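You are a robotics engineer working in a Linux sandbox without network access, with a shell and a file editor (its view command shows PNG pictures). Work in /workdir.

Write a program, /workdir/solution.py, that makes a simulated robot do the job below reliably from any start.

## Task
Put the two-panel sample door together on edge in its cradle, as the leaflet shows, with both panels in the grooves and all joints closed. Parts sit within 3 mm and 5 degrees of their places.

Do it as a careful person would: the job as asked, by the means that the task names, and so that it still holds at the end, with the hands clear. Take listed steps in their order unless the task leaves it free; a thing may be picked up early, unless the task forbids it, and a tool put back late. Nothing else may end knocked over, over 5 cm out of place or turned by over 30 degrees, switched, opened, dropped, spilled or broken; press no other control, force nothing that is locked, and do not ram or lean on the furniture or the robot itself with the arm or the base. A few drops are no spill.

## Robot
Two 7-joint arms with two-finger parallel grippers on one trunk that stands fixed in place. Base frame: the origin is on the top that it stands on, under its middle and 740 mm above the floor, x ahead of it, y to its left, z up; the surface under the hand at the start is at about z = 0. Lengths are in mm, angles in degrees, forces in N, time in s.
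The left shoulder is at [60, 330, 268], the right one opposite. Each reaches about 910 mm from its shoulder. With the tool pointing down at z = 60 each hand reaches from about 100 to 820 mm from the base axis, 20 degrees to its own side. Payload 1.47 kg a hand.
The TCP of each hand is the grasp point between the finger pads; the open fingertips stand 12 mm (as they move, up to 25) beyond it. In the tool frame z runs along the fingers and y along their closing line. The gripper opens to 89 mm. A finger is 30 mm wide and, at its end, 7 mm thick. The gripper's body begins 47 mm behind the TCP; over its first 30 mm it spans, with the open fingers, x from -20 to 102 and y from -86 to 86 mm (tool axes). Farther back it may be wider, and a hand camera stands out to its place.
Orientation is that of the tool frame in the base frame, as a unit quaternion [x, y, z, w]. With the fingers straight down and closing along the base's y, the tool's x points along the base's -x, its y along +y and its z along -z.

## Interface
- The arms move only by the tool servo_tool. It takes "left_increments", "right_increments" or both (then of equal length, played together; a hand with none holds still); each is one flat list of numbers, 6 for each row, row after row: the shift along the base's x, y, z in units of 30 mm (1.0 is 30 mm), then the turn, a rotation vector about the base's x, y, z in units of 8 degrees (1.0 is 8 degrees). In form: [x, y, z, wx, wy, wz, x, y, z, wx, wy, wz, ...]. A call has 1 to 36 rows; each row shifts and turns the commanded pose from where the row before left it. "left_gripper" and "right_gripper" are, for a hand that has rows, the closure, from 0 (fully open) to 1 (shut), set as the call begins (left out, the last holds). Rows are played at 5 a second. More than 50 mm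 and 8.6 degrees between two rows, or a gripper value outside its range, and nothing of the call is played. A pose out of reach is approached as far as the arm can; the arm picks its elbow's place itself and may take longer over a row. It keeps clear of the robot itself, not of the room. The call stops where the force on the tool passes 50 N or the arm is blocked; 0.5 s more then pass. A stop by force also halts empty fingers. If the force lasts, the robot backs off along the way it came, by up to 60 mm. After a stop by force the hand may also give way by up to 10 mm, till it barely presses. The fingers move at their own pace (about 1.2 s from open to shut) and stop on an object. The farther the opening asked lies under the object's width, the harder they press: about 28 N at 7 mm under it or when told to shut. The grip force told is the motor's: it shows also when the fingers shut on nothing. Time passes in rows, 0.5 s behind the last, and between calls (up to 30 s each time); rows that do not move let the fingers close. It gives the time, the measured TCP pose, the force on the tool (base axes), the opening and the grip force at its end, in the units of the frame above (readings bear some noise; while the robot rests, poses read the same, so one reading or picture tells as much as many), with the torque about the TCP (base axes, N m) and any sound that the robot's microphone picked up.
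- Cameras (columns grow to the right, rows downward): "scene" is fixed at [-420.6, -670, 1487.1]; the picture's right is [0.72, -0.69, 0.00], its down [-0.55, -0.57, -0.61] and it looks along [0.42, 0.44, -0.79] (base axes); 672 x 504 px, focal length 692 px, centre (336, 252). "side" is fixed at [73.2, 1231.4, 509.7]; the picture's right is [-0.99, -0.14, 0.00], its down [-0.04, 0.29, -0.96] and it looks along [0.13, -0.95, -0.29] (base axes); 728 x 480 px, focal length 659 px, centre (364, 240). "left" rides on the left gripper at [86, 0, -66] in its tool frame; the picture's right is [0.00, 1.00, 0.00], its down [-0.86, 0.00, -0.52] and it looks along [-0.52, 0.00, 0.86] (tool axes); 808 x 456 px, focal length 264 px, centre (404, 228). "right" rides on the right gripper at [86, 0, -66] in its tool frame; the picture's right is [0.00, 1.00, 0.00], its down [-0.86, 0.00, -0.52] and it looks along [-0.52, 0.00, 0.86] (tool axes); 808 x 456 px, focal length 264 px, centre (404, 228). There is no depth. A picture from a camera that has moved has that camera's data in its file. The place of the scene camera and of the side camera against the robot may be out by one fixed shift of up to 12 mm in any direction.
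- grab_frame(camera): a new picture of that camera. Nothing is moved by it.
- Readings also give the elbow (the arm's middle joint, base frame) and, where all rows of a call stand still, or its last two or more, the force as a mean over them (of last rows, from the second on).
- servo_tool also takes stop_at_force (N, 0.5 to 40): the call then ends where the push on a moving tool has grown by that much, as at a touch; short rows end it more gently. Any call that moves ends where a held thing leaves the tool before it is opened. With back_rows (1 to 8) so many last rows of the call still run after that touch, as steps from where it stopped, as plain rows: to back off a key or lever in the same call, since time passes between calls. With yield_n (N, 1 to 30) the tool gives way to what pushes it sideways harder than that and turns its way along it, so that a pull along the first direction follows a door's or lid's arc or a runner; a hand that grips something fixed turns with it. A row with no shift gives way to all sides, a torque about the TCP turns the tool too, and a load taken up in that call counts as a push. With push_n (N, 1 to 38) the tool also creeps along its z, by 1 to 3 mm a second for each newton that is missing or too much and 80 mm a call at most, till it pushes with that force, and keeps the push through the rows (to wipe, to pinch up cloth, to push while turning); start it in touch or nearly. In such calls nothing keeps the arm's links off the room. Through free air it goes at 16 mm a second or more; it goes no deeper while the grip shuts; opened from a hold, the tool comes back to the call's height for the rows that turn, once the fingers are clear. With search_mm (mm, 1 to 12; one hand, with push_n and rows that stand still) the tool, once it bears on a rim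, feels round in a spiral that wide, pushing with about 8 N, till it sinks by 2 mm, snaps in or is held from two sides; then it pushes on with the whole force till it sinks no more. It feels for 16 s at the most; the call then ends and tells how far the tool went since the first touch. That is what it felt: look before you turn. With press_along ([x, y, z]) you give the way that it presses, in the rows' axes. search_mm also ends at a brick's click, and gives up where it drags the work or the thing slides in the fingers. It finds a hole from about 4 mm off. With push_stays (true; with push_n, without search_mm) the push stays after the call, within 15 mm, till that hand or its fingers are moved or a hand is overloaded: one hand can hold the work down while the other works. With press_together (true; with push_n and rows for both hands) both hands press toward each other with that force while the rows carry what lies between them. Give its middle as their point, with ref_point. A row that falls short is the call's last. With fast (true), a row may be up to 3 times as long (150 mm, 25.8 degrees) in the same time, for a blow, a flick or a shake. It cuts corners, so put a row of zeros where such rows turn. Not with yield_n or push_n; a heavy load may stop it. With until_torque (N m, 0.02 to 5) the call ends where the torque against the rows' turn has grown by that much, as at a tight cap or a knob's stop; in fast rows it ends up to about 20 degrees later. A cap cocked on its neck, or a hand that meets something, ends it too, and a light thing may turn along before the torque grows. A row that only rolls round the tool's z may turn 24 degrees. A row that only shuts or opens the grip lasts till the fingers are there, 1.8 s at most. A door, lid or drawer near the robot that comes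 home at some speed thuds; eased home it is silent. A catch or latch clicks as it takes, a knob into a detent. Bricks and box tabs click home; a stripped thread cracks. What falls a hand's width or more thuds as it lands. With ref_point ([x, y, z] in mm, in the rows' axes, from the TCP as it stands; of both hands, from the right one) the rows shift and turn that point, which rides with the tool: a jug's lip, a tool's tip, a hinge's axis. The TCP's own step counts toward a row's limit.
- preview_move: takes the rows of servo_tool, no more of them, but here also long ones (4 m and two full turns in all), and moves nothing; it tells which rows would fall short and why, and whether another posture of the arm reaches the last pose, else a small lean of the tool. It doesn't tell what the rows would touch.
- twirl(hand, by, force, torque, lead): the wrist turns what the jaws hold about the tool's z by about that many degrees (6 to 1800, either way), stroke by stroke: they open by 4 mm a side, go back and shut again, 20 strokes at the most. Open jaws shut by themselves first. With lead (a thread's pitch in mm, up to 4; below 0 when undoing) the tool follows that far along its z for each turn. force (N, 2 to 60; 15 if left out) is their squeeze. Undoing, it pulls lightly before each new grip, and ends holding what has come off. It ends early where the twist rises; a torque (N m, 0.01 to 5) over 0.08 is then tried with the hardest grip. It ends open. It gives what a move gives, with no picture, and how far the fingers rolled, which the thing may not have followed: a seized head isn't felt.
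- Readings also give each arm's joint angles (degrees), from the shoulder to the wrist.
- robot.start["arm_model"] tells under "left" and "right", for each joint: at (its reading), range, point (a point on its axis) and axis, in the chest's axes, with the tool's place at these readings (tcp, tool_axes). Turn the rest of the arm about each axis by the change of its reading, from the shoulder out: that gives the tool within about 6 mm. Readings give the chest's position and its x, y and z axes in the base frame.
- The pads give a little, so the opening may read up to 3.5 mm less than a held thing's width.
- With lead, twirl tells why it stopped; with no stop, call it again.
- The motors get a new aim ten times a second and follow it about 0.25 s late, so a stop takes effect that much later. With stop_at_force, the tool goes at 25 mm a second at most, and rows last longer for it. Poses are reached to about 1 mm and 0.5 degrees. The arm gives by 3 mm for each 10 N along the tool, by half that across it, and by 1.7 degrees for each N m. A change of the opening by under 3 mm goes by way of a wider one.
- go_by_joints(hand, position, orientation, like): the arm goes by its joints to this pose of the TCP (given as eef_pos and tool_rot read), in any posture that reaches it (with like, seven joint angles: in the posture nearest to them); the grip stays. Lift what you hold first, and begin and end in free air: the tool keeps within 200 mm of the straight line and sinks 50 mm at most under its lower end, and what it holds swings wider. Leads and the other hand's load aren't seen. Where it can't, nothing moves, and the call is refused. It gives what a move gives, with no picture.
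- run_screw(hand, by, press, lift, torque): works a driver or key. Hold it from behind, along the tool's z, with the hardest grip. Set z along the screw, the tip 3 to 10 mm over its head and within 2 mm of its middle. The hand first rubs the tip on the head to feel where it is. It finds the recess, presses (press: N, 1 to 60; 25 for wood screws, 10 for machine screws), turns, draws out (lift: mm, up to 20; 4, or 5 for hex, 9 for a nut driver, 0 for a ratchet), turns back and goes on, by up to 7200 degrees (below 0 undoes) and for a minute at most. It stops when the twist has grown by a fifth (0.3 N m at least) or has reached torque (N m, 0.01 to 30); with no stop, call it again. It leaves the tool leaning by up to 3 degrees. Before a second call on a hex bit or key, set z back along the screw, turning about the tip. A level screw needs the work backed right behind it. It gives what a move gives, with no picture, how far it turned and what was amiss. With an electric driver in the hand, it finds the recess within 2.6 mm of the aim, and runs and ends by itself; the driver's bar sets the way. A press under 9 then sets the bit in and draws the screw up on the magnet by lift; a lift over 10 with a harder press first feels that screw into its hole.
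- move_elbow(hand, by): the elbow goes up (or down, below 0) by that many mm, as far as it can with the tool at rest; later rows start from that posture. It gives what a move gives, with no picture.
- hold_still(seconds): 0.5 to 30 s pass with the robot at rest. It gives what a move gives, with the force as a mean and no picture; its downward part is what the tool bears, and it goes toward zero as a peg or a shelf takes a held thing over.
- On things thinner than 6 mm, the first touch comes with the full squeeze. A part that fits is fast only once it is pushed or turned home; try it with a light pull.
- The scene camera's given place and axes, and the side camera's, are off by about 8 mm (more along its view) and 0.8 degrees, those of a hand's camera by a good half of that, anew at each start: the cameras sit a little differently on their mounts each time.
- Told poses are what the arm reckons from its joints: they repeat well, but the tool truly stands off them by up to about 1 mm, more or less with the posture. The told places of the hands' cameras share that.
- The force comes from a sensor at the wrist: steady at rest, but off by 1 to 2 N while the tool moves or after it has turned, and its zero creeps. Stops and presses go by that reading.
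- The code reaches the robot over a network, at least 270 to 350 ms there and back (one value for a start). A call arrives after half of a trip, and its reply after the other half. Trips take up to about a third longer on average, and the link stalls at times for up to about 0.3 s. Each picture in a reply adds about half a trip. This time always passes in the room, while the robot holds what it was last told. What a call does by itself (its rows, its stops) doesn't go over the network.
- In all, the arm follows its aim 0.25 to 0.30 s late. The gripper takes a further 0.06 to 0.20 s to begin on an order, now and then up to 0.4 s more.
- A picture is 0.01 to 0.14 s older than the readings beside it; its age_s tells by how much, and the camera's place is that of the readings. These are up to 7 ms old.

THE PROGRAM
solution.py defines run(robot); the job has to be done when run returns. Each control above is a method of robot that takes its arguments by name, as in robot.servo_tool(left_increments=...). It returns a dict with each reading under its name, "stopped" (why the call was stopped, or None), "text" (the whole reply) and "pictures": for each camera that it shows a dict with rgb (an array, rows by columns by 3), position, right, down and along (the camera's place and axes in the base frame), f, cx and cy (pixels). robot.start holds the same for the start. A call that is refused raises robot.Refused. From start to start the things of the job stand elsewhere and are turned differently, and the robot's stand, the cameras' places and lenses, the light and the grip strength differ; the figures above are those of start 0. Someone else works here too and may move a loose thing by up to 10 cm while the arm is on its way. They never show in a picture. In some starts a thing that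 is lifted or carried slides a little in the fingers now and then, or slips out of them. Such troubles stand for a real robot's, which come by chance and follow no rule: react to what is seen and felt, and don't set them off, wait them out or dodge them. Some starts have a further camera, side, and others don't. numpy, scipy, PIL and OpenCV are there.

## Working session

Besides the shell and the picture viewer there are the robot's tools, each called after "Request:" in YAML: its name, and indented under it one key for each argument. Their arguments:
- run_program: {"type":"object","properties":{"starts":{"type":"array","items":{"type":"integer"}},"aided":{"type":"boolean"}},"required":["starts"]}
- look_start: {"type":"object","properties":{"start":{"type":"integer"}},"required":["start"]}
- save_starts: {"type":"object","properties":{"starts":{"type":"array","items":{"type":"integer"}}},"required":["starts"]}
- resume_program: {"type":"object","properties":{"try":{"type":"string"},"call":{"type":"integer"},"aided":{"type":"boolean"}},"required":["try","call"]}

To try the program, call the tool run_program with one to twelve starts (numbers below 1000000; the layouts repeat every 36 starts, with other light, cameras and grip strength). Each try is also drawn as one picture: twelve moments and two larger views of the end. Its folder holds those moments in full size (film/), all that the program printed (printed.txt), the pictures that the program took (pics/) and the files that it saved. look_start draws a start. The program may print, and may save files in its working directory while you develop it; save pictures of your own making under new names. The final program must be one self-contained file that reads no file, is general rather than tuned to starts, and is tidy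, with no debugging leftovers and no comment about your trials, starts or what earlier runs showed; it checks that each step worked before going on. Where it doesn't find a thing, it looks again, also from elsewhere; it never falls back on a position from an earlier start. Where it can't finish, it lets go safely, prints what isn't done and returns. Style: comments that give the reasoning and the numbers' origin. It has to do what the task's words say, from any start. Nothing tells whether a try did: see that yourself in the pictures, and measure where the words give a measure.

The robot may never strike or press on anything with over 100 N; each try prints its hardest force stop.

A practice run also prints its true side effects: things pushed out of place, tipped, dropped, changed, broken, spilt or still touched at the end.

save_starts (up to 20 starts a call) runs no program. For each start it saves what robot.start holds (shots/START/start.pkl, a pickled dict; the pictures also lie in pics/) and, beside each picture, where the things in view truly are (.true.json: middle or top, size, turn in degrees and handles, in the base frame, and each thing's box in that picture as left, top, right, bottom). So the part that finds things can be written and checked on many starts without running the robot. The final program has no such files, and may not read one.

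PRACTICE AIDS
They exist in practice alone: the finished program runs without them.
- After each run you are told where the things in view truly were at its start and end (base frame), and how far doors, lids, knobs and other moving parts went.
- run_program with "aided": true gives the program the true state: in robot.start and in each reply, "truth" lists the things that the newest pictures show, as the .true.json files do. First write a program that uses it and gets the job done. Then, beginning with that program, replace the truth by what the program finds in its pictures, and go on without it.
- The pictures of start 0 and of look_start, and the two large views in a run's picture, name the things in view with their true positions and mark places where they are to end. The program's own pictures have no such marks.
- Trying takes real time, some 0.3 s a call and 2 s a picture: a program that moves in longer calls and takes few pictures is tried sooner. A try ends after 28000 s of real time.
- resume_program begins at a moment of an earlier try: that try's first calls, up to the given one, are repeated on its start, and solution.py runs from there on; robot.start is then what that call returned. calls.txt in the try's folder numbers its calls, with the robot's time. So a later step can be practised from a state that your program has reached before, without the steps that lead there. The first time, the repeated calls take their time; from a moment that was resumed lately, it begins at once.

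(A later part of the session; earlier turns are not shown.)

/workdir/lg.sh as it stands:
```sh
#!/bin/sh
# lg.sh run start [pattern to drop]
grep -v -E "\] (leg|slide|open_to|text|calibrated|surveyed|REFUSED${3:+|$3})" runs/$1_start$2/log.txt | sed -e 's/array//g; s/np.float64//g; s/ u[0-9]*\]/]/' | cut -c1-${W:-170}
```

```bash
cd /workdir && ls && wc -l src/* && ./lg.sh 037 133 | tail -80
```

```text
base.py
build.py
data.py
dr.sh
drops.py
e.py
ed.py
expl.py
keep
kin.py
lg.sh
lib.py
meas
mkresume.py
mock.py
mont.py
pics
runs
shots
solution.py
src
start0
t1.py
t10.py
t11.py
t12.py
t13.py
t14.py
t15.py
t16.py
t17.py
t18.py
t19.py
t2.py
t20.py
t21.py
t22.py
t23.py
t24.py
t25.py
t3.py
t4.py
t5.py
t6.py
t7.py
t8.py
t9.py
tr.sh
v
x.py
x_inject.py
x_lay.py
x_state.py
x_survey.py
x_util.py
   288 src/1_geometry.py
   550 src/2_vision.py
   322 src/3_arm.py
   202 src/4_robot.py
   289 src/5_bench.py
   158 src/6_grasp.py
   262 src/7_fallen.py
   414 src/8_job.py
    53 src/9_dev.py
  2538 total
[c533 p148 t1169] doubt rail [337.08 379.24 70.99] 1 90 203 [ 0.38 -0.37 0.32 -0. 0.05 0.07]
[c536 p149 t1176] doubt rail [428.54 161.75 46.65] 1 58 141 [-0.74 -0.44 -0.23 0.01 -0. 0.05]
[c536 p149 t1176] doubt rail [337.08 379.24 70.99] 1 69 220 [-0.95 0.4 -0.87 0.1 -0.02 -0.14]
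[c539 p150 t1182] doubt rail [337.08 379.24 70.99] 1 52 222 [ 0.65 -0.75 0.26 -0.04 0.01 0.06]
[c542 p151 t1188] doubt rail [428.54 161.75 46.65] 1 102 240 [-3.72 -0.01 0.04 -0.05 -0. 0.25]
[c542 p151 t1188] leaflet [ 0.04 4.93 -0. -0. 0. 0.02]
[c542 p151 t1188] doubt rail [428.54 161.75 46.65] 5 409 890 [-2.28 -0.94 0.2 0.1 -0.08 -0.15]
[c542 p151 t1188] doubt rail [337.08 379.24 70.99] 5 372 1024 [ 0.55 -0.59 -2.13 0.08 0.05 -0.16]
[c542 p151 t1188] searched [([309.12, 401.28])] ('panel', ([390.1, 150.4, 79.2])) ('panel', ([321. , 150.1, 79.3])) ('stile', ([324.5, 469.6, 34.4])) ('twin', ([453.5, 69
[c542 p151 t1188] no look at [428.54 161.75 46.65] [-0.71 0. 0.71]
[c545 p152 t1194] doubt rail [428.54 161.75 46.65] 1 85 239 [ 2.14 -0.08 -2.2 -0.12 0.07 -0.11]
[c545 p152 t1194] doubt rail [337.08 379.24 70.99] 1 91 261 [ 1.14 0.62 -1.26 0.13 -0.02 0.11]
[c549 p153 t1200] doubt rail [428.54 161.75 46.65] 1 17 236 [-0.28 0.19 -0.07 -0.01 -0. 0.01]
[c553 p154 t1210] doubt rail [428.54 161.75 46.65] 1 26 227 [-0.4 -0.05 -0.18 -0.02 -0.01 0.03]
[c557 p155 t1218] doubt rail [428.54 161.75 46.65] 1 68 241 [-0.44 -0.33 -0.07 -0.02 -0.16 -0.03]
[c557 p155 t1218] doubt rail [337.08 379.24 70.99] 1 115 253 [-0.2 -0.61 -0.58 0.11 0.05 0.1 ]
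[c557 p155 t1218] recheck rail 4 [428.54 161.75 46.65] None
[c557 p155 t1218] FORGET rail [428.54 161.75 46.65]
[c557 p155 t1218] TROUBLE a part is no longer where it was
[c563 p157 t1228] doubt stile [207.38 313.17 22.44] 1 61 133 [-0.06 0.01 0.07 -0.04 0.03 -0.03]
[c572 p160 t1244] searched [([428.54, 161.75])] ('panel', ([390.1, 150.4, 79.2])) ('panel', ([321. , 150.1, 79.3])) ('stile', ([324.5, 469.6, 34.4])) ('twin', ([453.5, 69
[c576 p161 t1256] doubt stile [207.38 313.17 22.44] 1 13 79 [ 0.19 -0.03 -0.11 -0.02 0.01 -0.01]
[c576 p161 t1256] doubt rail [337.08 379.24 70.99] 1 40 189 [ 0.39 0.34 0. -0. -0. 0. ]
[c576 p161 t1256] doubt rail [233.15 320.5 36.05] 1 0 93 [ 0. 0. 0. 0. 0. -0.]
[c580 p162 t1264] doubt rail [233.15 320.5 36.05] 1 110 254 [ 0.8 2.03 -1.14 0.03 0.05 0.03]
[c580 p162 t1264] recheck rail 2 [337.08 379.24 70.99] None
[c580 p162 t1264] FORGET rail [337.08 379.24 70.99]
[c580 p162 t1264] TROUBLE a part is no longer where it was
[c583 p163 t1269] doubt rail [233.15 320.5 36.05] 1 75 217 [ 1.89 -0.16 -0.72 0.06 0.04 0.14]
[c586 p164 t1275] doubt rail [233.15 320.5 36.05] 1 13 205 [-0.54 -0.11 -0.04 -0.02 0.01 0.05]
[c589 p165 t1283] doubt rail [233.15 320.5 36.05] 1 46 179 [ 0.67 -0.33 0.42 0.01 0.01 -0.02]
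[c592 p166 t1289] doubt rail [233.15 320.5 36.05] 1 9 205 [-0.13 -0.06 -0.06 -0. 0. 0.02]
[c595 p167 t1293] doubt rail [233.15 320.5 36.05] 1 77 216 [-1.46 -0.19 0.66 0.09 -0.04 0.18]
[c595 p167 t1293] doubt rail [233.15 320.5 36.05] 5 216 1052 [ 1.9 -1.91 -1.09 0.09 0.02 0.25]
[c595 p167 t1293] FORGET rail [233.15 320.5 36.05]
[c595 p167 t1293] searched [([207.38, 313.17])] ('panel', ([390.1, 150.4, 79.2])) ('panel', ([321. , 150.1, 79.3])) ('stile', ([324.5, 469.6, 34.4])) ('twin', ([453.5, 69
[c598 p168 t1301] doubt rail [305.86 380.28 61.59] 1 41 213 [-0.06 -0.43 0.2 0.01 -0.02 0.01]
[c601 p169 t1306] doubt rail [305.86 380.28 61.59] 1 130 268 [-3.09 -0.06 0.26 -0.01 0.06 -0.07]
[c610 p172 t1321] doubt rail [305.86 380.28 61.59] 1 20 207 [ 0.46 0.52 -0.27 0.01 -0.01 0. ]
[c610 p172 t1321] doubt rail [305.86 380.28 61.59] 5 443 1215 [-3.03 0.06 -0.53 -0.09 -0.03 -0.03]
[c610 p172 t1321] searched [([337.08, 379.24])] ('panel', ([390.1, 150.4, 79.2])) ('panel', ([321. , 150.1, 79.3])) ('stile', ([324.5, 469.6, 34.4])) ('twin', ([453.5, 69
[c613 p173 t1326] doubt rail [305.86 380.28 61.59] 1 51 129 [ 0.08 -0.03 -0.04 -0.01 0.01 -0.03]
[c622 p176 t1344] doubt rail [305.86 380.28 61.59] 1 28 211 [-0.3 0.04 0.14 0. 0.02 -0. ]
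[c628 p178 t1354] doubt rail [305.86 380.28 61.59] 1 131 267 [ 0.87 0.09 0.27 -0.03 0.01 0.05]
[c644 p183 t1384] doubt rail [305.86 380.28 61.59] 1 102 260 [ 0.52 -0.1 -0.09 0.03 -0.06 -0.04]
[c647 p184 t1391] doubt rail [305.86 380.28 61.59] 1 65 217 [ 2.59 -0.08 -0.67 -0. 0.1 -0.03]
[c647 p184 t1391] leaflet [ 0.53 -1.82 0.01 -0. 0. -0.29]
[c647 p184 t1391] doubt rail [305.86 380.28 61.59] 8 715 1707 [ 0.66 -0.13 0.17 -0.04 -0.04 -0.1 ]
[c647 p184 t1391] searched [] ('panel', ([390.1, 150.4, 79.2])) ('panel', ([321. , 150.1, 79.3])) ('stile', ([324.5, 469.6, 34.4])) ('twin', ([453.5, 692.1, 23. ])) ('sti
[c652 p185 t1409] doubt rail [305.86 380.28 61.59] 1 35 72 [-0.07 -0.14 0.29 -0.03 -0.01 -0. ]
[c652 p185 t1409] doubt rail [326.33 439.5 78.59] 1 44 197 [-0.88 -0.02 1.13 -0.07 -0.01 -0.06]
[c658 p186 t1423] doubt rail [305.86 380.28 61.59] 1 77 197 [-0.09 0.15 -0.48 0.07 -0.09 -0.04]
[c658 p186 t1423] doubt rail [326.33 439.5 78.59] 1 9 101 [-0.04 0. -0.06 0.01 0. -0.01]
[c658 p186 t1423] recheck rail 2 [305.86 380.28 61.59] None
[c658 p186 t1423] FORGET rail [305.86 380.28 61.59]
[c658 p186 t1423] TROUBLE a part is no longer where it was
[c663 p187 t1436] doubt rail [326.33 439.5 78.59] 1 115 263 [-0.67 0.85 0.24 0.01 0.01 -0.08]
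[c672 p190 t1453] doubt rail [326.33 439.5 78.59] 1 47 224 [-0.34 -0.14 -0.06 -0.03 0.03 0.06]
[c675 p191 t1460] doubt rail [326.33 439.5 78.59] 1 42 231 [ 0.81 -0.21 0.5 -0.01 -0.01 0.02]
[c675 p191 t1460] doubt rail [326.33 439.5 78.59] 5 562 1305 [-0.58 -0.83 -0.02 -0.09 0.2 -0.04]
[c675 p191 t1460] searched [([326.33, 439.5 ])] ('panel', ([390.1, 150.4, 79.2])) ('panel', ([321. , 150.1, 79.3])) ('stile', ([324.5, 469.6, 34.4])) ('twin', ([453.5, 69
[c681 p193 t1474] doubt rail [326.33 439.5 78.59] 1 114 253 [ 2.97 0.06 0.46 0.01 0.11 -0.21]
[c687 p195 t1488] doubt rail [326.33 439.5 78.59] 1 116 243 [ 0.09 -0.24 -0.24 -0.03 0.2 -0.04]
[c693 p197 t1497] doubt rail [326.33 439.5 78.59] 1 128 268 [-3.72 -0.12 -1.24 0.01 -0.19 -0. ]
[c712 p203 t1535] doubt rail [326.33 439.5 78.59] 1 74 182 [ 0.06 0.17 0.07 -0. -0.04 0.02]
[c712 p203 t1535] doubt rail [326.33 439.5 78.59] 8 718 1743 [ 0.63 1.88 1.64 -0.03 0.18 -0.18]
[c712 p203 t1535] searched [] ('panel', ([390.1, 150.4, 79.2])) ('panel', ([321. , 150.1, 79.3])) ('stile', ([324.5, 469.6, 34.4])) ('twin', ([453.5, 692.1, 23. ])) ('sti
[c724 p206 t1566] doubt rail [326.33 439.5 78.59] 1 112 244 [-0.49 0.03 -0.01 0.02 -0.02 -0.22]
[c727 p207 t1572] doubt rail [326.33 439.5 78.59] 1 106 245 [-0.18 -0.09 0.08 -0.03 0.04 -0.04]
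[c733 p209 t1581] doubt rail [326.33 439.5 78.59] 1 103 267 [-0.89 -0.67 -0.12 -0.02 0.02 0.07]
[c752 p215 t1619] doubt rail [326.33 439.5 78.59] 1 35 112 [ 1.18 -0.25 -0.05 0.01 0.01 0.14]
[c752 p215 t1619] leaflet [ 0.43 8.93 -0. 0. 0. 0.14]
[c752 p215 t1619] doubt rail [326.33 439.5 78.59] 7 707 1532 [-0.34 0.66 -0.53 0.02 0.09 -0.17]
[c752 p215 t1619] searched [] ('panel', ([390.1, 150.4, 79.2])) ('panel', ([321. , 150.1, 79.3])) ('stile', ([324.5, 469.6, 34.4])) ('twin', ([453.5, 692.1, 23. ])) ('sti
[c757 p216 t1634] doubt rail [326.33 439.5 78.59] 1 39 196 [-1. 0.04 1.02 -0.08 0.01 -0.07]
[c762 p217 t1644] doubt stile [207.38 313.17 22.44] 1 52 120 [ 0.52 -0.07 -0.04 -0.04 -0.16 0.04]
[c762 p217 t1644] doubt rail [326.33 439.5 78.59] 1 30 188 [ 0.07 0.05 0.02 -0.04 0.01 0.06]
[c762 p217 t1644] recheck rail 2 [326.33 439.5 78.59] None
[c762 p217 t1644] FORGET rail [326.33 439.5 78.59]
[c762 p217 t1644] TROUBLE a part is no longer where it was
```

```bash
cd /workdir && ./lg.sh 037 133 doubt | cut -c1-260 | head -70; cat lg.sh dr.sh tr.sh
```

```text
[c47 p13 t116] no look at [325.15 469.74 0.03] [-0.11 0.56 0.82]
[c96 p28 t218] leaflet [-1.47 13.57 -0. -0. 0. 0.25]
[c96 p28 t218] searched [] ('panel', ([390.1, 150.4, 79.2])) ('panel', ([321. , 150.1, 79.3])) ('stile', ([142.7, 622.7, 22.2])) ('rail', ([453.1, 692.5, 22.6])) ('stile'
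[c138 p40 t312] leaflet [-0.02 16.11 -0.01 -0. -0. -0.11]
[c138 p40 t312] searched [] ('panel', ([390.1, 150.4, 79.2])) ('panel', ([321. , 150.1, 79.3])) ('stile', ([142.7, 622.7, 22.2])) ('rail', ([453.1, 692.5, 22.6])) ('stile
[c146 p42 t337] recheck rail 2 [453.09 692.47 22.63] (([ 0.42, -0.87, 0.67, -1.3 , -1.33, 0.02]), (0.83))
[c146 p42 t337] grooves (([454., 692., 23.]), ([0.92, 0. ]))
[c146 p42 t337] == advance bottom stile stile [142.66 622.67 22.18] wanted tilt 89
[c152 p44 t351] recheck stile 2 [142.66 622.67 22.18] (([-0.22, -0.62, 0.73, -0.59, -0.91, 0.02]), (0.92))
[c152 p44 t351] stile grooves [0. 2.2]
[c152 p44 t351] pick left cost 1.05 tcp [ 0. -6.47 15.65] z [ 0. 0.26 -0.97] width 19.00 to [325. 470. 35.] 43.00 43.00
[c163 p46 t378] watcher [5.4, 5.8, 6.1, 7.8, 7.9, 8.7, 9.7, 10.3]
[c166 p46 t388] TROUBLE the right arm was stopped on its way
[c176 p46 t413] no look at [449.82 286.41 20. ] [-0.16 -0.44 0.88]
[c176 p46 t413] no look at [449.82 286.41 20. ] [ 0.37 -0.28 0.88]
[c176 p46 t413] no look at [449.82 286.41 20. ] [0.39 0.27 0.88]
[c176 p46 t413] no look at [449.82 286.41 20. ] [-0.13 0.45 0.88]
[c176 p46 t413] no look at [449.82 286.41 20. ] [-0.47 0.01 0.88]
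[c176 p46 t413] searched [([449.82, 286.41])] ('panel', ([390.1, 150.4, 79.2])) ('panel', ([321. , 150.1, 79.3])) ('stile', ([142.5, 622.1, 22.9])) ('twin', ([453.5, 691.
[c191 p51 t444] leaflet None
[c191 p51 t444] searched [([142.5 , 622.12])] ('panel', ([390.1, 150.4, 79.2])) ('panel', ([321. , 150.1, 79.3])) ('stile', ([142.5, 622.1, 22.9])) ('twin', ([453.5, 691.
[c229 p63 t524] leaflet [-0.05 9.12 -0. 0. -0. 0.15]
[c229 p63 t524] searched [] ('panel', ([390.1, 150.4, 79.2])) ('panel', ([321. , 150.1, 79.3])) ('stile', ([142.5, 622.1, 22.9])) ('twin', ([453.5, 691.6, 23.3])) ('stile
[c269 p75 t609] leaflet [-0.52 11.55 0.01 0. -0. -0.15]
[c269 p75 t609] searched [] ('panel', ([390.1, 150.4, 79.2])) ('panel', ([321. , 150.1, 79.3])) ('stile', ([142.5, 622.1, 22.9])) ('twin', ([453.5, 691.6, 23.3])) ('stile
[c269 p75 t609] grooves (([454., 692., 23.]), ([0.92, 0. ]))
[c269 p75 t609] == advance bottom stile stile [142.5 622.12 22.87] wanted tilt 90
[c277 p77 t633] recheck stile 2 [142.5 622.12 22.87] (([ 1.27, 1.26, -0.05, 0.03, 0.08, 0. ]), (0.89))
[c277 p77 t633] stile grooves [0. 4.17]
[c277 p77 t633] pick left cost 1.51 tcp [ 0. 9.59 17.77] z [ 0. 0.26 -0.97] width 19.00 to [325. 470. 35.] 43.00 43.00
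[c290 p79 t662] watcher [5.6, 5.8, 6.0, 6.1, 6.4, 6.5, 7.1, 7.6]
[c298 p81 t681] held 2 moved [ 0.3 -0.26 -0.06 -0.05 -2.07 0.04] share 0.74 shown [1 1 1 1 1 1] [0. 0. 0. 0. 0. 0.] [-0.11 0.04 -0.22 0.01 -0.04 0.02]
[c303 p83 t688] held 2 moved [ 0.01 0.08 -0.11 -0.1 0.15 -0.04] share 0.79 shown [1 1 1 1 1 1] [ 0.21 -0.16 -0.22 0.01 0.02 -0. ] [-0.19 -0.01 -0.18 0.01 -0.04 0.01]
[c305 p83 t695] inserted [ 0.56 0.17 -0.24 -0.09 -0.3 -0.1 ]
[c315 p87 t706] seated [-0.55 -0.33 -0.14 0.05 0.1 0.01] [651. 743.]
[c358 p99 t793] leaflet [ 0.02 -14.29 0. -0. 0. 0.18]
[c358 p99 t793] searched [] ('panel', ([390.1, 150.4, 79.2])) ('panel', ([321. , 150.1, 79.3])) ('stile', ([324.5, 469.6, 34.4])) ('twin', ([453.5, 691.6, 23.3])) ('stile
[c398 p111 t879] leaflet [ 0.06 -0.84 -0. -0. 0. -0.03]
[c398 p111 t879] searched [] ('panel', ([390.1, 150.4, 79.2])) ('panel', ([321. , 150.1, 79.3])) ('stile', ([324.5, 469.6, 34.4])) ('twin', ([453.5, 691.6, 23.3])) ('stil
[c398 p111 t879] grooves (([454., 692., 23.]), ([0.92, 0. ]))
[c398 p111 t879] == advance middle rail twin [453.51 691.61 23.3 ] wanted tilt 40
[c406 p113 t906] recheck twin 2 [453.51 691.61 23.3 ] (([ 0.01, 0.54, -0.3 , 0.43, 0.46, 0.02]), (0.87))
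[c406 p113 t906] pick left cost 4.11 tcp [ 0. -25.9 -23.55] z [0. 0.87 0.5 ] width 19.00 to [325. 470. 122.] 27.00 43.00
[c418 p115 t936] watcher [3.0, 3.3, 3.4, 3.5, 3.5, 3.9, 4.8, 4.9]
[c427 p117 t952] held 2 moved [-0.24 -1.4 -0.25 0.32 0.04 -0.39] share 0.68 shown [1 1 1 1 1 1] [ 0.18 -0.45 0.01 0.06 0.02 0.01] [-0.11 -0.29 0.2 -0.01 -0.02 0.05]
[c427 p117 t952] grooves in hand 1 [ 1.77 -0.96]
[c427 p117 t952] watcher [2.4, 2.9, 2.9, 3.0, 3.1, 3.2, 4.4, 4.6]
[c431 p119 t958] held 2 moved [-0.01 -0.02 0.08 0.18 -0.03 -0.06] share 0.69 shown [1 1 1 1 1 1] [ 0.19 -0.46 0.02 0.06 0.02 0.01] [-0.13 -0.29 0.2 -0. -0.01 0.05]
[c431 p119 t958] grooves in hand 1 [ 2.66 -1.91]
[c431 p119 t958] TROUBLE a rail's grooves aren't where they seemed to be
[c456 p124 t1013] searched [([453.52, 692.15])] ('panel', ([390.1, 150.4, 79.2])) ('panel', ([321. , 150.1, 79.3])) ('stile', ([324.5, 469.6, 34.4])) ('twin', ([453.5, 69
[c474 p129 t1051] leaflet None
[c474 p129 t1051] searched [([207.38, 313.17])] ('panel', ([390.1, 150.4, 79.2])) ('panel', ([321. , 150.1, 79.3])) ('stile', ([324.5, 469.6, 34.4])) ('twin', ([453.5, 69
[c489 p134 t1079] FORGET rail [451.1 163.83 51.83]
[c489 p134 t1079] searched [([451.1 , 163.83])] ('panel', ([390.1, 150.4, 79.2])) ('panel', ([321. , 150.1, 79.3])) ('stile', ([324.5, 469.6, 34.4])) ('twin', ([453.5, 69
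[c504 p139 t1112] searched [([309.12, 401.28])] ('panel', ([390.1, 150.4, 79.2])) ('panel', ([321. , 150.1, 79.3])) ('stile', ([324.5, 469.6, 34.4])) ('twin', ([453.5, 69
[c511 p141 t1126] recheck rail 2 [309.12 401.28 73.28] None
[c511 p141 t1126] FORGET rail [309.12 401.28 73.28]
[c511 p141 t1126] TROUBLE a part is no longer where it was
[c527 p146 t1155] searched [([428.54, 161.75])] ('panel', ([390.1, 150.4, 79.2])) ('panel', ([321. , 150.1, 79.3])) ('stile', ([324.5, 469.6, 34.4])) ('twin', ([453.5, 69
[c542 p151 t1188] leaflet [ 0.04 4.93 -0. -0. 0. 0.02]
[c542 p151 t1188] searched [([309.12, 401.28])] ('panel', ([390.1, 150.4, 79.2])) ('panel', ([321. , 150.1, 79.3])) ('stile', ([324.5, 469.6, 34.4])) ('twin', ([453.5, 69
[c542 p151 t1188] no look at [428.54 161.75 46.65] [-0.71 0. 0.71]
[c557 p155 t1218] recheck rail 4 [428.54 161.75 46.65] None
[c557 p155 t1218] FORGET rail [428.54 161.75 46.65]
[c557 p155 t1218] TROUBLE a part is no longer where it was
[c572 p160 t1244] searched [([428.54, 161.75])] ('panel', ([390.1, 150.4, 79.2])) ('panel', ([321. , 150.1, 79.3])) ('stile', ([324.5, 469.6, 34.4])) ('twin', ([453.5, 69
[c580 p162 t1264] recheck rail 2 [337.08 379.24 70.99] None
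[c580 p162 t1264] FORGET rail [337.08 379.24 70.99]
[c580 p162 t1264] TROUBLE a part is no longer where it was
#!/bin/sh
# lg.sh run start [pattern to drop]
grep -v -E "\] (leg|slide|open_to|text|calibrated|surveyed|REFUSED${3:+|$3})" runs/$1_start$2/log.txt | sed -e 's/array//g; s/np.float64//g; s/ u[0-9]*\]/]/' | cut -c1-${W:-170}
#!/bin/sh
# what happened after the first injected drop
for s in $2; do echo "--- $s"; sed -n "/${FROM:-INJECTED}/,\$p" runs/$1_start$s/log.txt | grep -E "INJECTED|TROUBLE|advance|dragged|\] pick|FORGET" | sed -e 's/ t[0-9]* u[0-9]*\]//; s/array//g; s/\.[0-9]*//g; s/cost.*width//; s/== advance//;s/TROUBLE/!/;s/ -0 / 0 /g;s/\[ /[/g;s/ \]/]/g' | grep -v "has slipped" | cut -c2-${W:-90} | head -${N:-30}; done
#!/bin/sh
# troubles of each start of a run
for d in runs/$1_start*; do t=$(grep -hE 'TROUBLE|FORGET|in the way|grooves in hand|no look' $d/log.txt | cut -d' ' -f1,5- | sed 's/TROUBLE //;s/\.[0-9]*//g' | cut -c2-46 | head -${N:-8} | tr '\n' ';'); [ -n "$t" ] && echo "${d##*start}: $t"; done
echo -n "misses: "; grep -h "] inserted" runs/$1_start*/log.txt | sed 's/.*inserted//;s/\[//;s/\]//' | awk '$3>1.3||$3<-1.3{printf "%s ",$3}'; echo
```

```bash
cd /workdir && cat src/3_arm.py src/4_robot.py
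```

```text
# ----------------------------------------------------------------------------------------------
# The arms: kinematics, clearances and paths. The robot keeps clear of itself but not of the
# room, so every move is first checked here, with the arm as balls and the room as boxes.
# ----------------------------------------------------------------------------------------------

# Shoulder to elbow, elbow to wrist and wrist to TCP with all joints at zero (from arm_model).
UPPER_ARM, FOREARM, HAND = np.array([[52.5, 0, 293], [-77.5, 0, 342.5], [-76, 0, 246.8]])
FULL_OPENING = 89.0
PARKED = np.array([-75.0, -30, 0, 110, 0, 100, 0])      # hand high up, out on the arm's own side
JOINT_WEIGHTS = np.array([1, 1, 1, 1, 0.7, 0.7, 0.4])   # what a degree of each joint costs


def fingertip(opening):
    """How far the tips stand beyond the TCP: they swing on 55 mm links, from 12 up to 25."""
    return np.sqrt(55 ** 2 - (opening / 2 - 9.5) ** 2) - 30


def finger_balls(opening):
    """Rows of x, y, z and radius in the tool frame: 30 x 38 x 7 pads, their backs and links."""
    tip, inner = fingertip(opening), opening / 2
    link = np.array([0, np.interp(opening, (0, 45, 89), (44, 65, 78)),
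                     np.interp(opening, (0, 45, 89), (-41, -50, -65)), 11])
    knuckle = np.array([0, inner + 13, tip - 45, 13])
    balls = [(x, inner + 3.5, tip - z, 3.5) for x in np.linspace(-11.5, 11.5, 5)
             for z in np.linspace(3.5, 34.5, 6) if abs(x) > 11 or z < 10]
    balls += [(x, inner + y, tip, 0) for x in both(15) for y in (0, 6)]
    balls += [(0, inner + 7.5, tip - z, 7.5) for z in (18, 25, 32)]
    balls = np.array(balls + [knuckle, (knuckle + link) / 2, link])
    return np.r_[balls, balls * (1, -1, 1, 1)]


# The gripper's body, the box on its back, the camera on its strut and the wrist, as measured
# in pictures of one hand taken by the other.
PALM_BALLS = np.array(
    [(x, y, -56, 10) for x in both(11) for y in (-43, -22, 0, 22, 43)]
    + [(0, y, -72, 25) for y in (-30, 0, 30)] + [(0, y, -100, 34) for y in both(22)]
    + [(0, y, -132, 40) for y in both(13)] + [(0, 0, -z, 43) for z in (165, 200, 235, 268)]
    + [(-42, y, z, 18) for y in both(8) for z in (-89, -106)]
    + [(94, 0, -79, 26), (60, 0, -103, 15), (0, 46, -163, 14)], float)


def hand_balls(opening):
    return np.r_[finger_balls(opening), PALM_BALLS]


def part_balls(shape, where=pose()):
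    """Balls that fill a part, for the checks while it is carried."""
    radius = max(shape.high[0], 8)
    spans = [np.linspace(*both(half - radius), int(half / 12) + 2) for half in shape.high[1:]]
    centres = carry(where, grid([0], *spans))
    return np.c_[centres, np.full(len(centres), radius + 2)]


def moved(frames, balls):
    centres = carry(frames, balls[:, :3])
    return np.concatenate([centres, np.broadcast_to(balls[:, 3:], centres.shape[:-1] + (1,))], -1)


def ball_gap(balls, others):
    """Least gap between two sets of balls; either may be a stack of sets."""
    a, b = balls[..., :3], others[..., :3]
    square = (a * a).sum(-1)[..., None] + (b * b).sum(-1)[..., None, :]
    distance = np.sqrt(np.abs(square - 2 * a @ np.swapaxes(b, -1, -2)))
    return (distance - balls[..., 3:] - others[..., None, :, 3]).min((-1, -2))


# The mast between the arms: its foot, the plate on it and the pole that leans back.
MAST_BALLS = np.array([(-10, 0, 20, 56), (-10, 0, 70, 48), (50, 0, 108, 38), (-85, 0, 108, 55)]
                      + [(15 - z / 4, 0, z, 38) for z in range(100, 950, 50)], float)


class Room:
    """The table top and a list of boxes, each as (pose, low corner, high corner)."""

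    def __init__(self, boxes):
        self.boxes = [(inverse(where @ pose((low + high) / 2)), (high - low) / 2)
                      for where, low, high in boxes]

    def gap(self, balls, enough=60, table=0):
        """Least gap of a set of balls, or of each set in a stack, told up to `enough`.

        table: the height at which to reckon with the table's top.
        """
        centres, radii = balls[..., :3].reshape(-1, 3), balls[..., 3].ravel()
        gaps = np.minimum(centres[:, 2] - radii - table, enough)
        middle, size = (centres.max(0) + centres.min(0)) / 2, np.ptp(centres, axis=0) / 2
        for to_box, half in self.boxes:
            clear = np.abs(carry(to_box, middle[None])[0]) - half - np.abs(to_box[:3, :3]) @ size
            if clear.max() > enough + radii.max():
                continue
            beyond = np.abs(to_box[:3, :3] @ centres.T + to_box[:3, 3:]) - half[:, None]
            most = beyond.max(0)
            near = np.flatnonzero(most - radii < gaps)
            distance = length(np.maximum(beyond[:, near].T, 0)) + np.minimum(most[near], 0)
            gaps[near] = np.minimum(gaps[near], distance - radii[near])
        return gaps.reshape(balls.shape[:-1]).min(-1)


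class Arm:
    """Kinematics of one arm. Joint angles are as the robot reads them, singly or in stacks."""

    def __init__(self, model, chest):
        self.shoulder = np.add(chest, model["point"][0])
        self.limits = np.array(model["range"], float)
        # The rolling joints of the left arm count the other way round.
        self.signs = np.where(np.arange(7) % 2, 1, np.sign(model["axis"][0][2]))
        self.column = np.array([(*self.shoulder[:2], z, 66 if z == 0 else 52)
                                for z in range(0, 300, 40)], float)
        self.beaten = []        # postures on the latest paths: the way in is a way out again

    def _links(self, joints):
        """Each link's axes, and the places of elbow, wrist and TCP."""
        joints, links = joints * self.signs, [np.eye(3)]
        for i in range(7):
            links.append(links[-1] @ turn(EY if i % 2 else EZ, joints[..., i]))
        elbow = self.shoulder + links[3] @ UPPER_ARM
        wrist = elbow + links[4] @ FOREARM
        return links, elbow, wrist, wrist + links[6] @ HAND

    def tool(self, joints):
        links, _, _, tcp = self._links(joints)
        return pose(tcp, links[7] * (-1, -1, 1))

    def balls(self, joints):
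        """Balls round the upper arm, and round the rest. The housings bulge sideways."""
        links, elbow, wrist, _ = self._links(joints)
        upper = [(0, y, z, 56) for y in both(68) for z in (0, 60, 120)] + [(0, 0, 200, 62)]
        fore = [(x, y, z, 54) for y in both(52) for x, z in ((0, 0), (-70, 50))]
        fore += [(-77.5, 0, z, 54) for z in (120, 175, 230, 285)]
        hinge = [(0, y, 0, 46) for y in both(42)]
        return (moved(pose(self.shoulder, links[2]), np.array(upper, float)),
                np.concatenate([moved(pose(elbow, links[4]), np.array(fore, float)),
                                moved(pose(wrist, links[5]), np.array(hinge, float))], -2))

    def jacobian(self, joints):
        """The tool's shift (mm) and turn (degrees) for one degree of each joint."""
        links, elbow, wrist, tcp = self._links(joints)
        pivots = [self.shoulder] * 3 + [elbow, wrist, wrist, tcp]
        axes = np.stack([links[i][..., :, 1 if i % 2 == 0 else 2] for i in range(1, 8)], -2)
        levers = np.stack([tcp - pivot for pivot in pivots], -2)
        columns = np.concatenate([np.radians(np.cross(axes, levers)), axes], -1)
        return np.swapaxes(columns, -1, -2) * self.signs

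    def slack(self, joints):
        """Degrees to the nearest end of a joint's range; the elbow is straight at 23."""
        slack = np.minimum(joints - self.limits[:, 0], self.limits[:, 1] - joints).min(-1)
        return np.minimum(slack, joints[..., 3] - 35)

    def postures(self, target):
        """The postures that reach a tool pose, solved in closed form for each 4 degrees of
        the last joint: it fixes the wrist's place, whose distance gives the elbow's angle."""
        q7 = np.arange(-168.0, 169, 4)
        link6 = target[:3, :3] @ turn(EZ, 180 - q7)
        reach = target[:3, 3] - link6 @ HAND - self.shoulder
        upper, fore = length(UPPER_ARM), length(FOREARM)
        bend = (length(reach) ** 2 - upper ** 2 - fore ** 2) / (2 * upper * fore)
        straight = np.arccos(unit(UPPER_ARM) @ unit(FOREARM))
        q4 = np.degrees(np.arccos(bend.clip(-1, 1)) + straight)
        in4, in6 = turn(EY, -q4) @ UPPER_ARM + FOREARM, np.einsum("nij,ni->nj", link6, reach)
        lean = in4[:, 2] / np.hypot(in6[:, 0], in6[:, 2])
        found = []
        for side in both(1):
            q6 = np.degrees(side * np.arccos(lean.clip(-1, 1)) - np.arctan2(in6[:, 0], in6[:, 2]))
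            in5 = np.einsum("nij,nj->ni", turn(EY, q6), in6)
            q5 = np.degrees(np.arctan2(in4[:, 1], in4[:, 0]) - np.arctan2(in5[:, 1], in5[:, 0]))
            link3 = link6 @ turn(EY, -q6) @ turn(EZ, -q5) @ turn(EY, -q4)
            q1 = np.degrees(np.arctan2(link3[:, 1, 2], link3[:, 0, 2]))
            q2 = np.degrees(np.arccos(link3[:, 2, 2].clip(-1, 1)))
            q3 = np.degrees(np.arctan2(link3[:, 2, 1], -link3[:, 2, 0]))
            for shoulder in (np.c_[q1, q2, q3], np.c_[q1 + 180, -q2, q3 + 180]):
                found.append(np.c_[shoulder, q4, q5, q6, q7][np.maximum(abs(bend), abs(lean)) < 1])
        found = wrap(np.concatenate(found)) * self.signs
        return found[self.slack(found) > 5]

    def strain(self, joints):
        """How awkward postures are: near a joint's end or a singularity, with the elbow low,
        the forearm twisted or the arm turned backward."""
        scaled = self.jacobian(joints) / np.array([5, 5, 5, 1, 1, 1])[:, None]
        ease = np.linalg.svd(scaled, compute_uv=False)[..., -1]
        elbow_height = self._links(joints)[1][..., 2]
        return (np.maximum(0, 30 - self.slack(joints)) / 15 + np.maximum(0, 0.3 - ease) * 10
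                + np.maximum(0, 480 - elbow_height) / 150 + np.abs(joints[..., 4]) / 200
                + np.maximum(0, np.abs(joints[..., 0] + joints[..., 2]) - 105) / 25)

    def follow(self, joints, *targets):
        """The postures on the tool's straight ways to one target after another, or None if a
        joint's end is in the way.

        The least joint motion is taken at each step, as the robot's own servo does.
        """
        way = [joints]
        for start, target in zip([self.tool(joints), *targets], targets):
            steps = int(max(np.divide(apart(start, target), (15, 5)))) + 1
            for share in np.r_[np.arange(1, steps + 1) / steps, 1]:
                wanted = difference(self.tool(way[-1]), between(start, target, share))
                change = np.linalg.pinv(self.jacobian(way[-1])) @ wanted
                way.append(way[-1] + change)
                if np.abs(change).max() > 20 or self.slack(way[-1]) < 4:
                    return None
        return np.array(way)


def clear_route(costs, is_clear, tries):
    """The nodes of a route from node 0 to node 1, without needless stops, or None.

    Checking a leg takes time, so only the cheapest route's are checked; those that aren't clear
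    are struck out, and so on.
    """
    is_clear = cache(is_clear)
    for _ in range(tries):
        onward, route = dijkstra(costs, indices=1, return_predecessors=True)[1], [0]
        while onward[route[-1]] >= 0:
            route.append(onward[route[-1]])
        blocked = [(i, j) for i, j in zip(route, route[1:]) if not is_clear(i, j)]
        if not blocked:
            break
        for i, j in blocked:
            costs[i, j] = costs[j, i] = np.inf
    if blocked or route[-1] != 1:
        return None
    short = [0]
    while short[-1] != 1:
        short.append(next(j for j in route[::-1] if is_clear(short[-1], j)))
    return short


class Planner:
    """Clearances and paths of one arm that bears given balls, among given things."""

    def __init__(self, arm, tool_balls, room, robot_balls):
        self.arm, self.tool_balls, self.room, self.robot_balls = arm, tool_balls, room, robot_balls

    def arm_gap(self, joints):
        """Least gap of the links to anything, and of the hand to the robot."""
        upper, fore = self.arm.balls(joints)
        hand = moved(self.arm.tool(joints), self.tool_balls[self.tool_balls[:, 3] > 5])
        outer = np.concatenate([fore, hand], -2)
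        return np.min([self.room.gap(fore), ball_gap(hand, upper),
                       ball_gap(outer, np.r_[self.robot_balls, self.arm.column]),
                       ball_gap(upper, self.robot_balls), self.room.gap(upper) + 20], 0)

    def gap(self, joints):
        hand = moved(self.arm.tool(joints), self.tool_balls)
        return np.minimum(self.arm_gap(joints), self.room.gap(hand))

    def ranked_postures(self, target, near=None, margin=8):
        """Clear postures for a tool pose with their costs, the best first."""
        joints = self.arm.postures(target)
        if len(joints):
            gaps = self.arm_gap(joints)
            joints, gaps = joints[gaps > margin], gaps[gaps > margin]
        if not len(joints):
            return []
        costs = self.arm.strain(joints) + np.maximum(0, 45 - gaps) / 30
        if near is not None:
            costs = costs + length((joints - near) * JOINT_WEIGHTS) / 250
        return [(costs[i], joints[i]) for i in np.argsort(costs)]

    def stroke(self, tools, near=None):
        """Cost and first posture of a clear run straight from tool pose to tool pose, or None."""
        tried = []
        for cost, joints in self.ranked_postures(tools[-1], near):
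            if any(np.abs(joints - other).max() < 15 for other in tried):
                continue
            tried.append(joints)
            way = self.arm.follow(joints, *tools[-2::-1])
            gap = 0 if way is None else self.arm_gap(way).min()
            if gap > 8:
                return cost + self.arm.strain(way[-1]) / 2 + max(0, 35 - gap) / 15, way[-1]
            if len(tried) == 4:
                break
        return None

    def waypoints(self, ends, margin, random):
        """Clear, everyday postures about and above the way between two, and their gaps."""
        joints = ends[0] + (ends[1] - ends[0]) * random.uniform(-0.2, 1.2, (900, 1)).clip(0, 1)
        easing = (PARKED - joints) * random.random((900, 1)) * (0, 1, 1, 1, 1, 1, 0)
        easing[:, 0] = -easing[:, 2]        # joints 1 and 3 together give the arm's bearing
        joints += easing + random.normal(size=joints.shape) * random.uniform(3, 30, (900, 1))
        for end, some in zip(ends, (joints[:400:4], joints[1:400:4])):
            # Ways out of a tight place: the tool shifted without a turn, and the elbow swung.
            jacobian = self.arm.jacobian(end)
            some[:] = (end + random.normal(70 * EZ, 50, (100, 3)) @ np.linalg.pinv(jacobian).T[:3]
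                       + random.normal(0, 25, (100, 1)) * np.linalg.svd(jacobian)[2][-1])
        # Near a singularity, or with the tool upturned, go_by_joints may take another posture.
        tame = ((self.arm.slack(joints) > 10) & (np.abs(joints[:, 1]) < 50)
                & (np.abs(joints[:, 5]) > 25) & (self.arm.tool(joints)[:, 2, 2] < -0.4))
        rises = [self.arm.follow(end, shifted(self.arm.tool(end), by * EZ))
                 for end in ends for by in (40, 90, 160)]
        joints = np.array([rise[-1] for rise in rises if rise is not None]
                          + [*self.arm.beaten[-50:], *joints[tame], *ends])
        gaps = self.gap(joints)
        return joints[gaps > margin + 2][:400], gaps[gaps > margin + 2][:400]

    def path(self, start, goal, margin, random):
        """Postures between which the joints may run evenly, or None.

        The path keeps the margin, except near an end that is itself closer to something.
        """
        ends = np.array([start, goal])
        end_gaps = self.gap(ends)

        def clear(a, b):
            way = np.linspace(a, b, int(np.abs(b - a).max() / 2.5) + 2)
            for some in (way[3::6], way):
                off = np.abs(some[:, None] - ends).max(-1)
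                wanted = np.minimum(margin, (end_gaps - 2 + off * margin / 75).min(-1))
                if len(some) and (self.gap(some) < wanted).any():
                    return False
            return True

        if clear(start, goal):
            return [start, goal]
        nodes, gaps = self.waypoints(ends, margin, random)
        nodes, gaps = np.r_[ends, nodes], np.r_[end_gaps, gaps]
        spots = np.c_[nodes * JOINT_WEIGHTS, self.arm.tool(nodes)[:, :3, 3] / 5]
        costs = length(spots[:, None] - spots) ** 1.5 * (150 - gaps[:, None] - gaps) + 1
        route = clear_route(costs, lambda i, j: clear(nodes[i], nodes[j]), 120)
        if route is None:
            return None
        self.arm.beaten += list(nodes[route[1:-1]])
        return list(nodes[route])
# ----------------------------------------------------------------------------------------------
# The robot: checked moves and aimed pictures.
# ----------------------------------------------------------------------------------------------

ROW_UNITS = np.array([30, 30, 30, 8, 8, 8])


class Trouble(Exception):
    """A step didn't go as planned. The job goes on from what a new look shows."""


class Hand:
    """One arm with its gripper and camera."""

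    def __init__(self, name, bench):
        self.name, self.bench = name, bench
        self.arm = Arm(bench.state["arm_model"][name], bench.state["chest position"])
        self.camera = Camera(bench.state["pictures"][name], self.tool)
        self.aim = self.tool                    # the commanded pose, from which new rows count
        self.held, self.grip = None, None       # a body, and its pose in the tool frame
        self.width = 0                          # of that body, between the pads

    def reading(self, what):
        return np.array(self.bench.state[f"{self.name}_{what}"], float)

    @property
    def tool(self):
        axes = Rotation.from_quat(self.reading("tool_rot")).as_matrix()
        return pose(self.reading("eef_pos"), axes)

    @property
    def joints(self):
        return self.reading("joint angles")

    @property
    def opening(self):
        return float(self.reading("opening").clip(0, FULL_OPENING))

    @property
    def other(self):
        return next(hand for hand in self.bench.hands if hand is not self)

    def tool_balls(self):
        load = [part_balls(self.held.shape, self.grip)] if self.held else []
        return np.concatenate([hand_balls(self.opening)] + load)

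    def balls(self, joints):
        """The whole arm in a posture, with what it holds."""
        hand = moved(self.arm.tool(joints), self.tool_balls())
        return np.concatenate([self.arm.column, *self.arm.balls(joints), hand[hand[:, 3] > 5]])

    def planner(self, other_postures=None, without=()):
        """A planner among the things, with the other arm as it stands or in given postures."""
        others = [self.other.balls(joints) for joints in other_postures or [self.other.joints]]
        return Planner(self.arm, self.tool_balls(), self.bench.room(without),
                       np.concatenate([MAST_BALLS, *others]))

    def approach(self, tools, opening, part):
        """The posture, within reach of the parked arm, from which the tool can run through some
        poses at a part; None if there is none."""
        planner = self.planner([PARKED], [part])
        planner.tool_balls = hand_balls(opening)
        stroke = planner.stroke(tools)
        if stroke and planner.path(PARKED, stroke[1], 18, self.bench.random):
            return stroke[1]
        return None

    def reach(self, goal, margin=30):
        """Go by the joints to a posture, round all that is known to be in the way. Returns
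        whether there was such a way."""
        for _ in range(3):
            if np.abs(goal - self.joints).max() < 25 and max(apart(self.aim, self.arm.tool(goal))) < 2:
                return True
            path = self.planner().path(self.joints, goal, margin, self.bench.random)
            if path is None:
                log("    NO PATH", margin, self.name, self.joints.round(1).tolist(), goal.round(1).tolist(), self.other.joints.round(1).tolist())  # DEV
                return False
            here = path.pop(0)
            while path and np.abs(here - self.joints).max() < 25:       # else plan anew
                if self.leg(here, path[0]):
                    here = path.pop(0)
                else:
                    path.insert(0, (here + path[0]) / 2)
        return False

    def travel(self, goal):
        if not any(self.reach(goal, margin) for margin in (30, 22, 15, 12)):
            raise Trouble(f"the {self.name} arm finds no clear way")

    def leg(self, start, end):
        """Run the joints evenly from one posture to another. Returns False if that is too far
        for one go: go_by_joints won't bow out by 200 mm or sink by 50, so stay well inside."""
        tools = self.arm.tool(np.linspace(start, end, 15))
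        tips, target = tools[:, :3, 3], tools[-1]
        bow = length(tips - np.linspace(tips[0], tips[-1], 15)).max()
        if bow > 110 or tips[[0, -1], 2].min() - tips[:, 2].min() > 25:
            return False
        try:
            stop = self.bench.call(
                "go_by_joints", hand=self.name, like=end.tolist(), position=tips[-1].tolist(),
                orientation=Rotation.from_matrix(target[:3, :3]).as_quat().tolist())
            self.aim = self.tool if stop else target
        except self.bench.robot.Refused:
            log("    REFUSED", self.name, self.joints.round(1).tolist(), end.round(1).tolist(), self.other.joints.round(1).tolist(), self.opening, bool(self.held))  # DEV
            if np.abs(end - start).max() > 15:
                return False
            stop = self.slide(target)       # so short a leg is nearly straight
        log("    leg", self.name, target[:3, 3].round(), end.round(), "off %.0f" % np.abs(self.joints - end).max(), "open", self.opening, stop or "")  # DEV
        self.check_hold()
        if stop and "left the tool" not in stop:
            # Something unknown stands ahead: fence it off, so as not to run into it again.
            ahead = self.tool[:3, 3] + 90 * unit(tips[-1] - self.tool[:3, 3])
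            self.bench.fences.append((pose(ahead), np.array([-50, -50, -FAR]), np.full(3, 50)))
            self.bench.unsure.append(ahead)
            raise Trouble(f"the {self.name} arm was stopped on its way")
        return True

    def gripping(self):
        """Whether the fingers still press on what they took. The pads give by up to 3.5 mm."""
        return self.reading("grip_force") > 5 and self.opening > max(self.width - 5, 1.5)

    def check_hold(self):
        if self.held and not self.gripping():
            raise Trouble("a part has slipped out of the fingers")

    def park(self):
        if not self.reach(PARKED):
            if not self.other.held:     # that arm may be what bars the way
                self.other.reach(PARKED)
            self.travel(PARKED)

    def slide(self, target, step=20, **options):
        """Move the tool straight to a pose, by `step` mm a row; returns why it stopped, if so."""
        six = difference(self.aim, target)
        count = int(max(length(six[:3]) / step, length(six[3:]) / min(step, 6))) + 1
        for done in range(0, count, 36):
            rows = (six / count / ROW_UNITS).tolist() * min(36, count - done)
            stop = self.bench.call("servo_tool", **{f"{self.name}_increments": rows}, **options)
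            log("    slide", self.name, six.round(1), "left", difference(self.tool, target).round(1), "F", self.reading("wrist_force"), "open", self.opening, stop or "")  # DEV
            if stop:
                break
        if stop and "on the row's line" in stop:
            share = (self.tool - self.aim)[:3, 3] @ six[:3] / (six[:3] @ six[:3] + 0.1)
            self.aim = between(self.aim, target, np.clip(share, 0, 1))
        else:
            self.aim = self.tool if stop else target
        self.check_hold()
        return stop

    def press(self, tools, force, direction, **options):
        """Play the steps between some tool poses while the tool keeps pushing in a direction;
        returns why it stopped, if so."""
        rows = np.array([difference(*pair) for pair in zip(tools, tools[1:])]) / ROW_UNITS
        for some in np.array_split(rows, (len(rows) + 35) // 36):
            stop = self.bench.call("servo_tool", push_n=force, press_along=direction.tolist(),
                                   **{f"{self.name}_increments": some.ravel().tolist()}, **options)
            log("    press", self.name, (some.sum(0) * ROW_UNITS).round(1), "left", difference(self.tool, tools[-1]).round(1), "F", self.reading("wrist_force"), stop or "")  # DEV
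            self.aim = self.tool
            if stop:
                return stop
        return None

    def open_to(self, opening):
        closure = float(np.clip(1 - opening / FULL_OPENING, 0, 1))
        self.bench.call("servo_tool", **{f"{self.name}_increments": [0] * 6,
                                         f"{self.name}_gripper": closure})
        log("    open_to", opening, "->", self.opening, "grip", self.reading("grip_force"), "F", self.reading("wrist_force"))  # DEV

    def snap(self):
        self.bench.call("hold_still", seconds=0.5)      # the picture must match the told pose
        picture = self.bench.robot.grab_frame(camera=self.name)["pictures"][self.name]
        covers = [MAST_BALLS]
        for hand in self.bench.hands:
            covers += [hand.arm.column, hand.arm.balls(hand.joints)[1] - (0, 0, 0, 8),
                       moved(hand.tool, hand_balls(hand.opening))]
        record("view", self.name, picture, np.concatenate(covers), self.bench.state, [(NAMES[b.shape], b.pose) for b in self.bench.bodies])  # DEV
        view = View(self.camera, picture, np.concatenate(covers))
        self.bench.notice(view)
        return view

    def vantages(self, points, eyes, planner):
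        """Costs and postures for the best few of some looks at a set of points, the best first.

        eyes: pairs of a cost and a place for the camera.
        """
        target, best = points.mean(0), []
        for wish, eye in sorted(eyes, key=first):
            if len(best) == 8:
                break
            sight = np.c_[np.linspace(target + 45 * unit(eye - target), eye, 40), np.zeros(40)]
            if min(planner.room.gap(sight), ball_gap(sight, planner.robot_balls),
                   ball_gap(sight, self.arm.column)) < 2:
                continue
            found = []
            for roll in range(0, 360, 30):
                tool = self.camera.tool_pose(eye, target, roll)
                if planner.room.gap(moved(tool, planner.tool_balls)) > 28:
                    missed = 1 - self.camera.takes_in(tool, points).mean()
                    found += [(wish + cost + 4 * missed, joints) for cost, joints
                              in planner.ranked_postures(tool, self.joints, margin=22)[:1]]
            best += sorted(found, key=first)[:1]
        return sorted(best, key=first)
```

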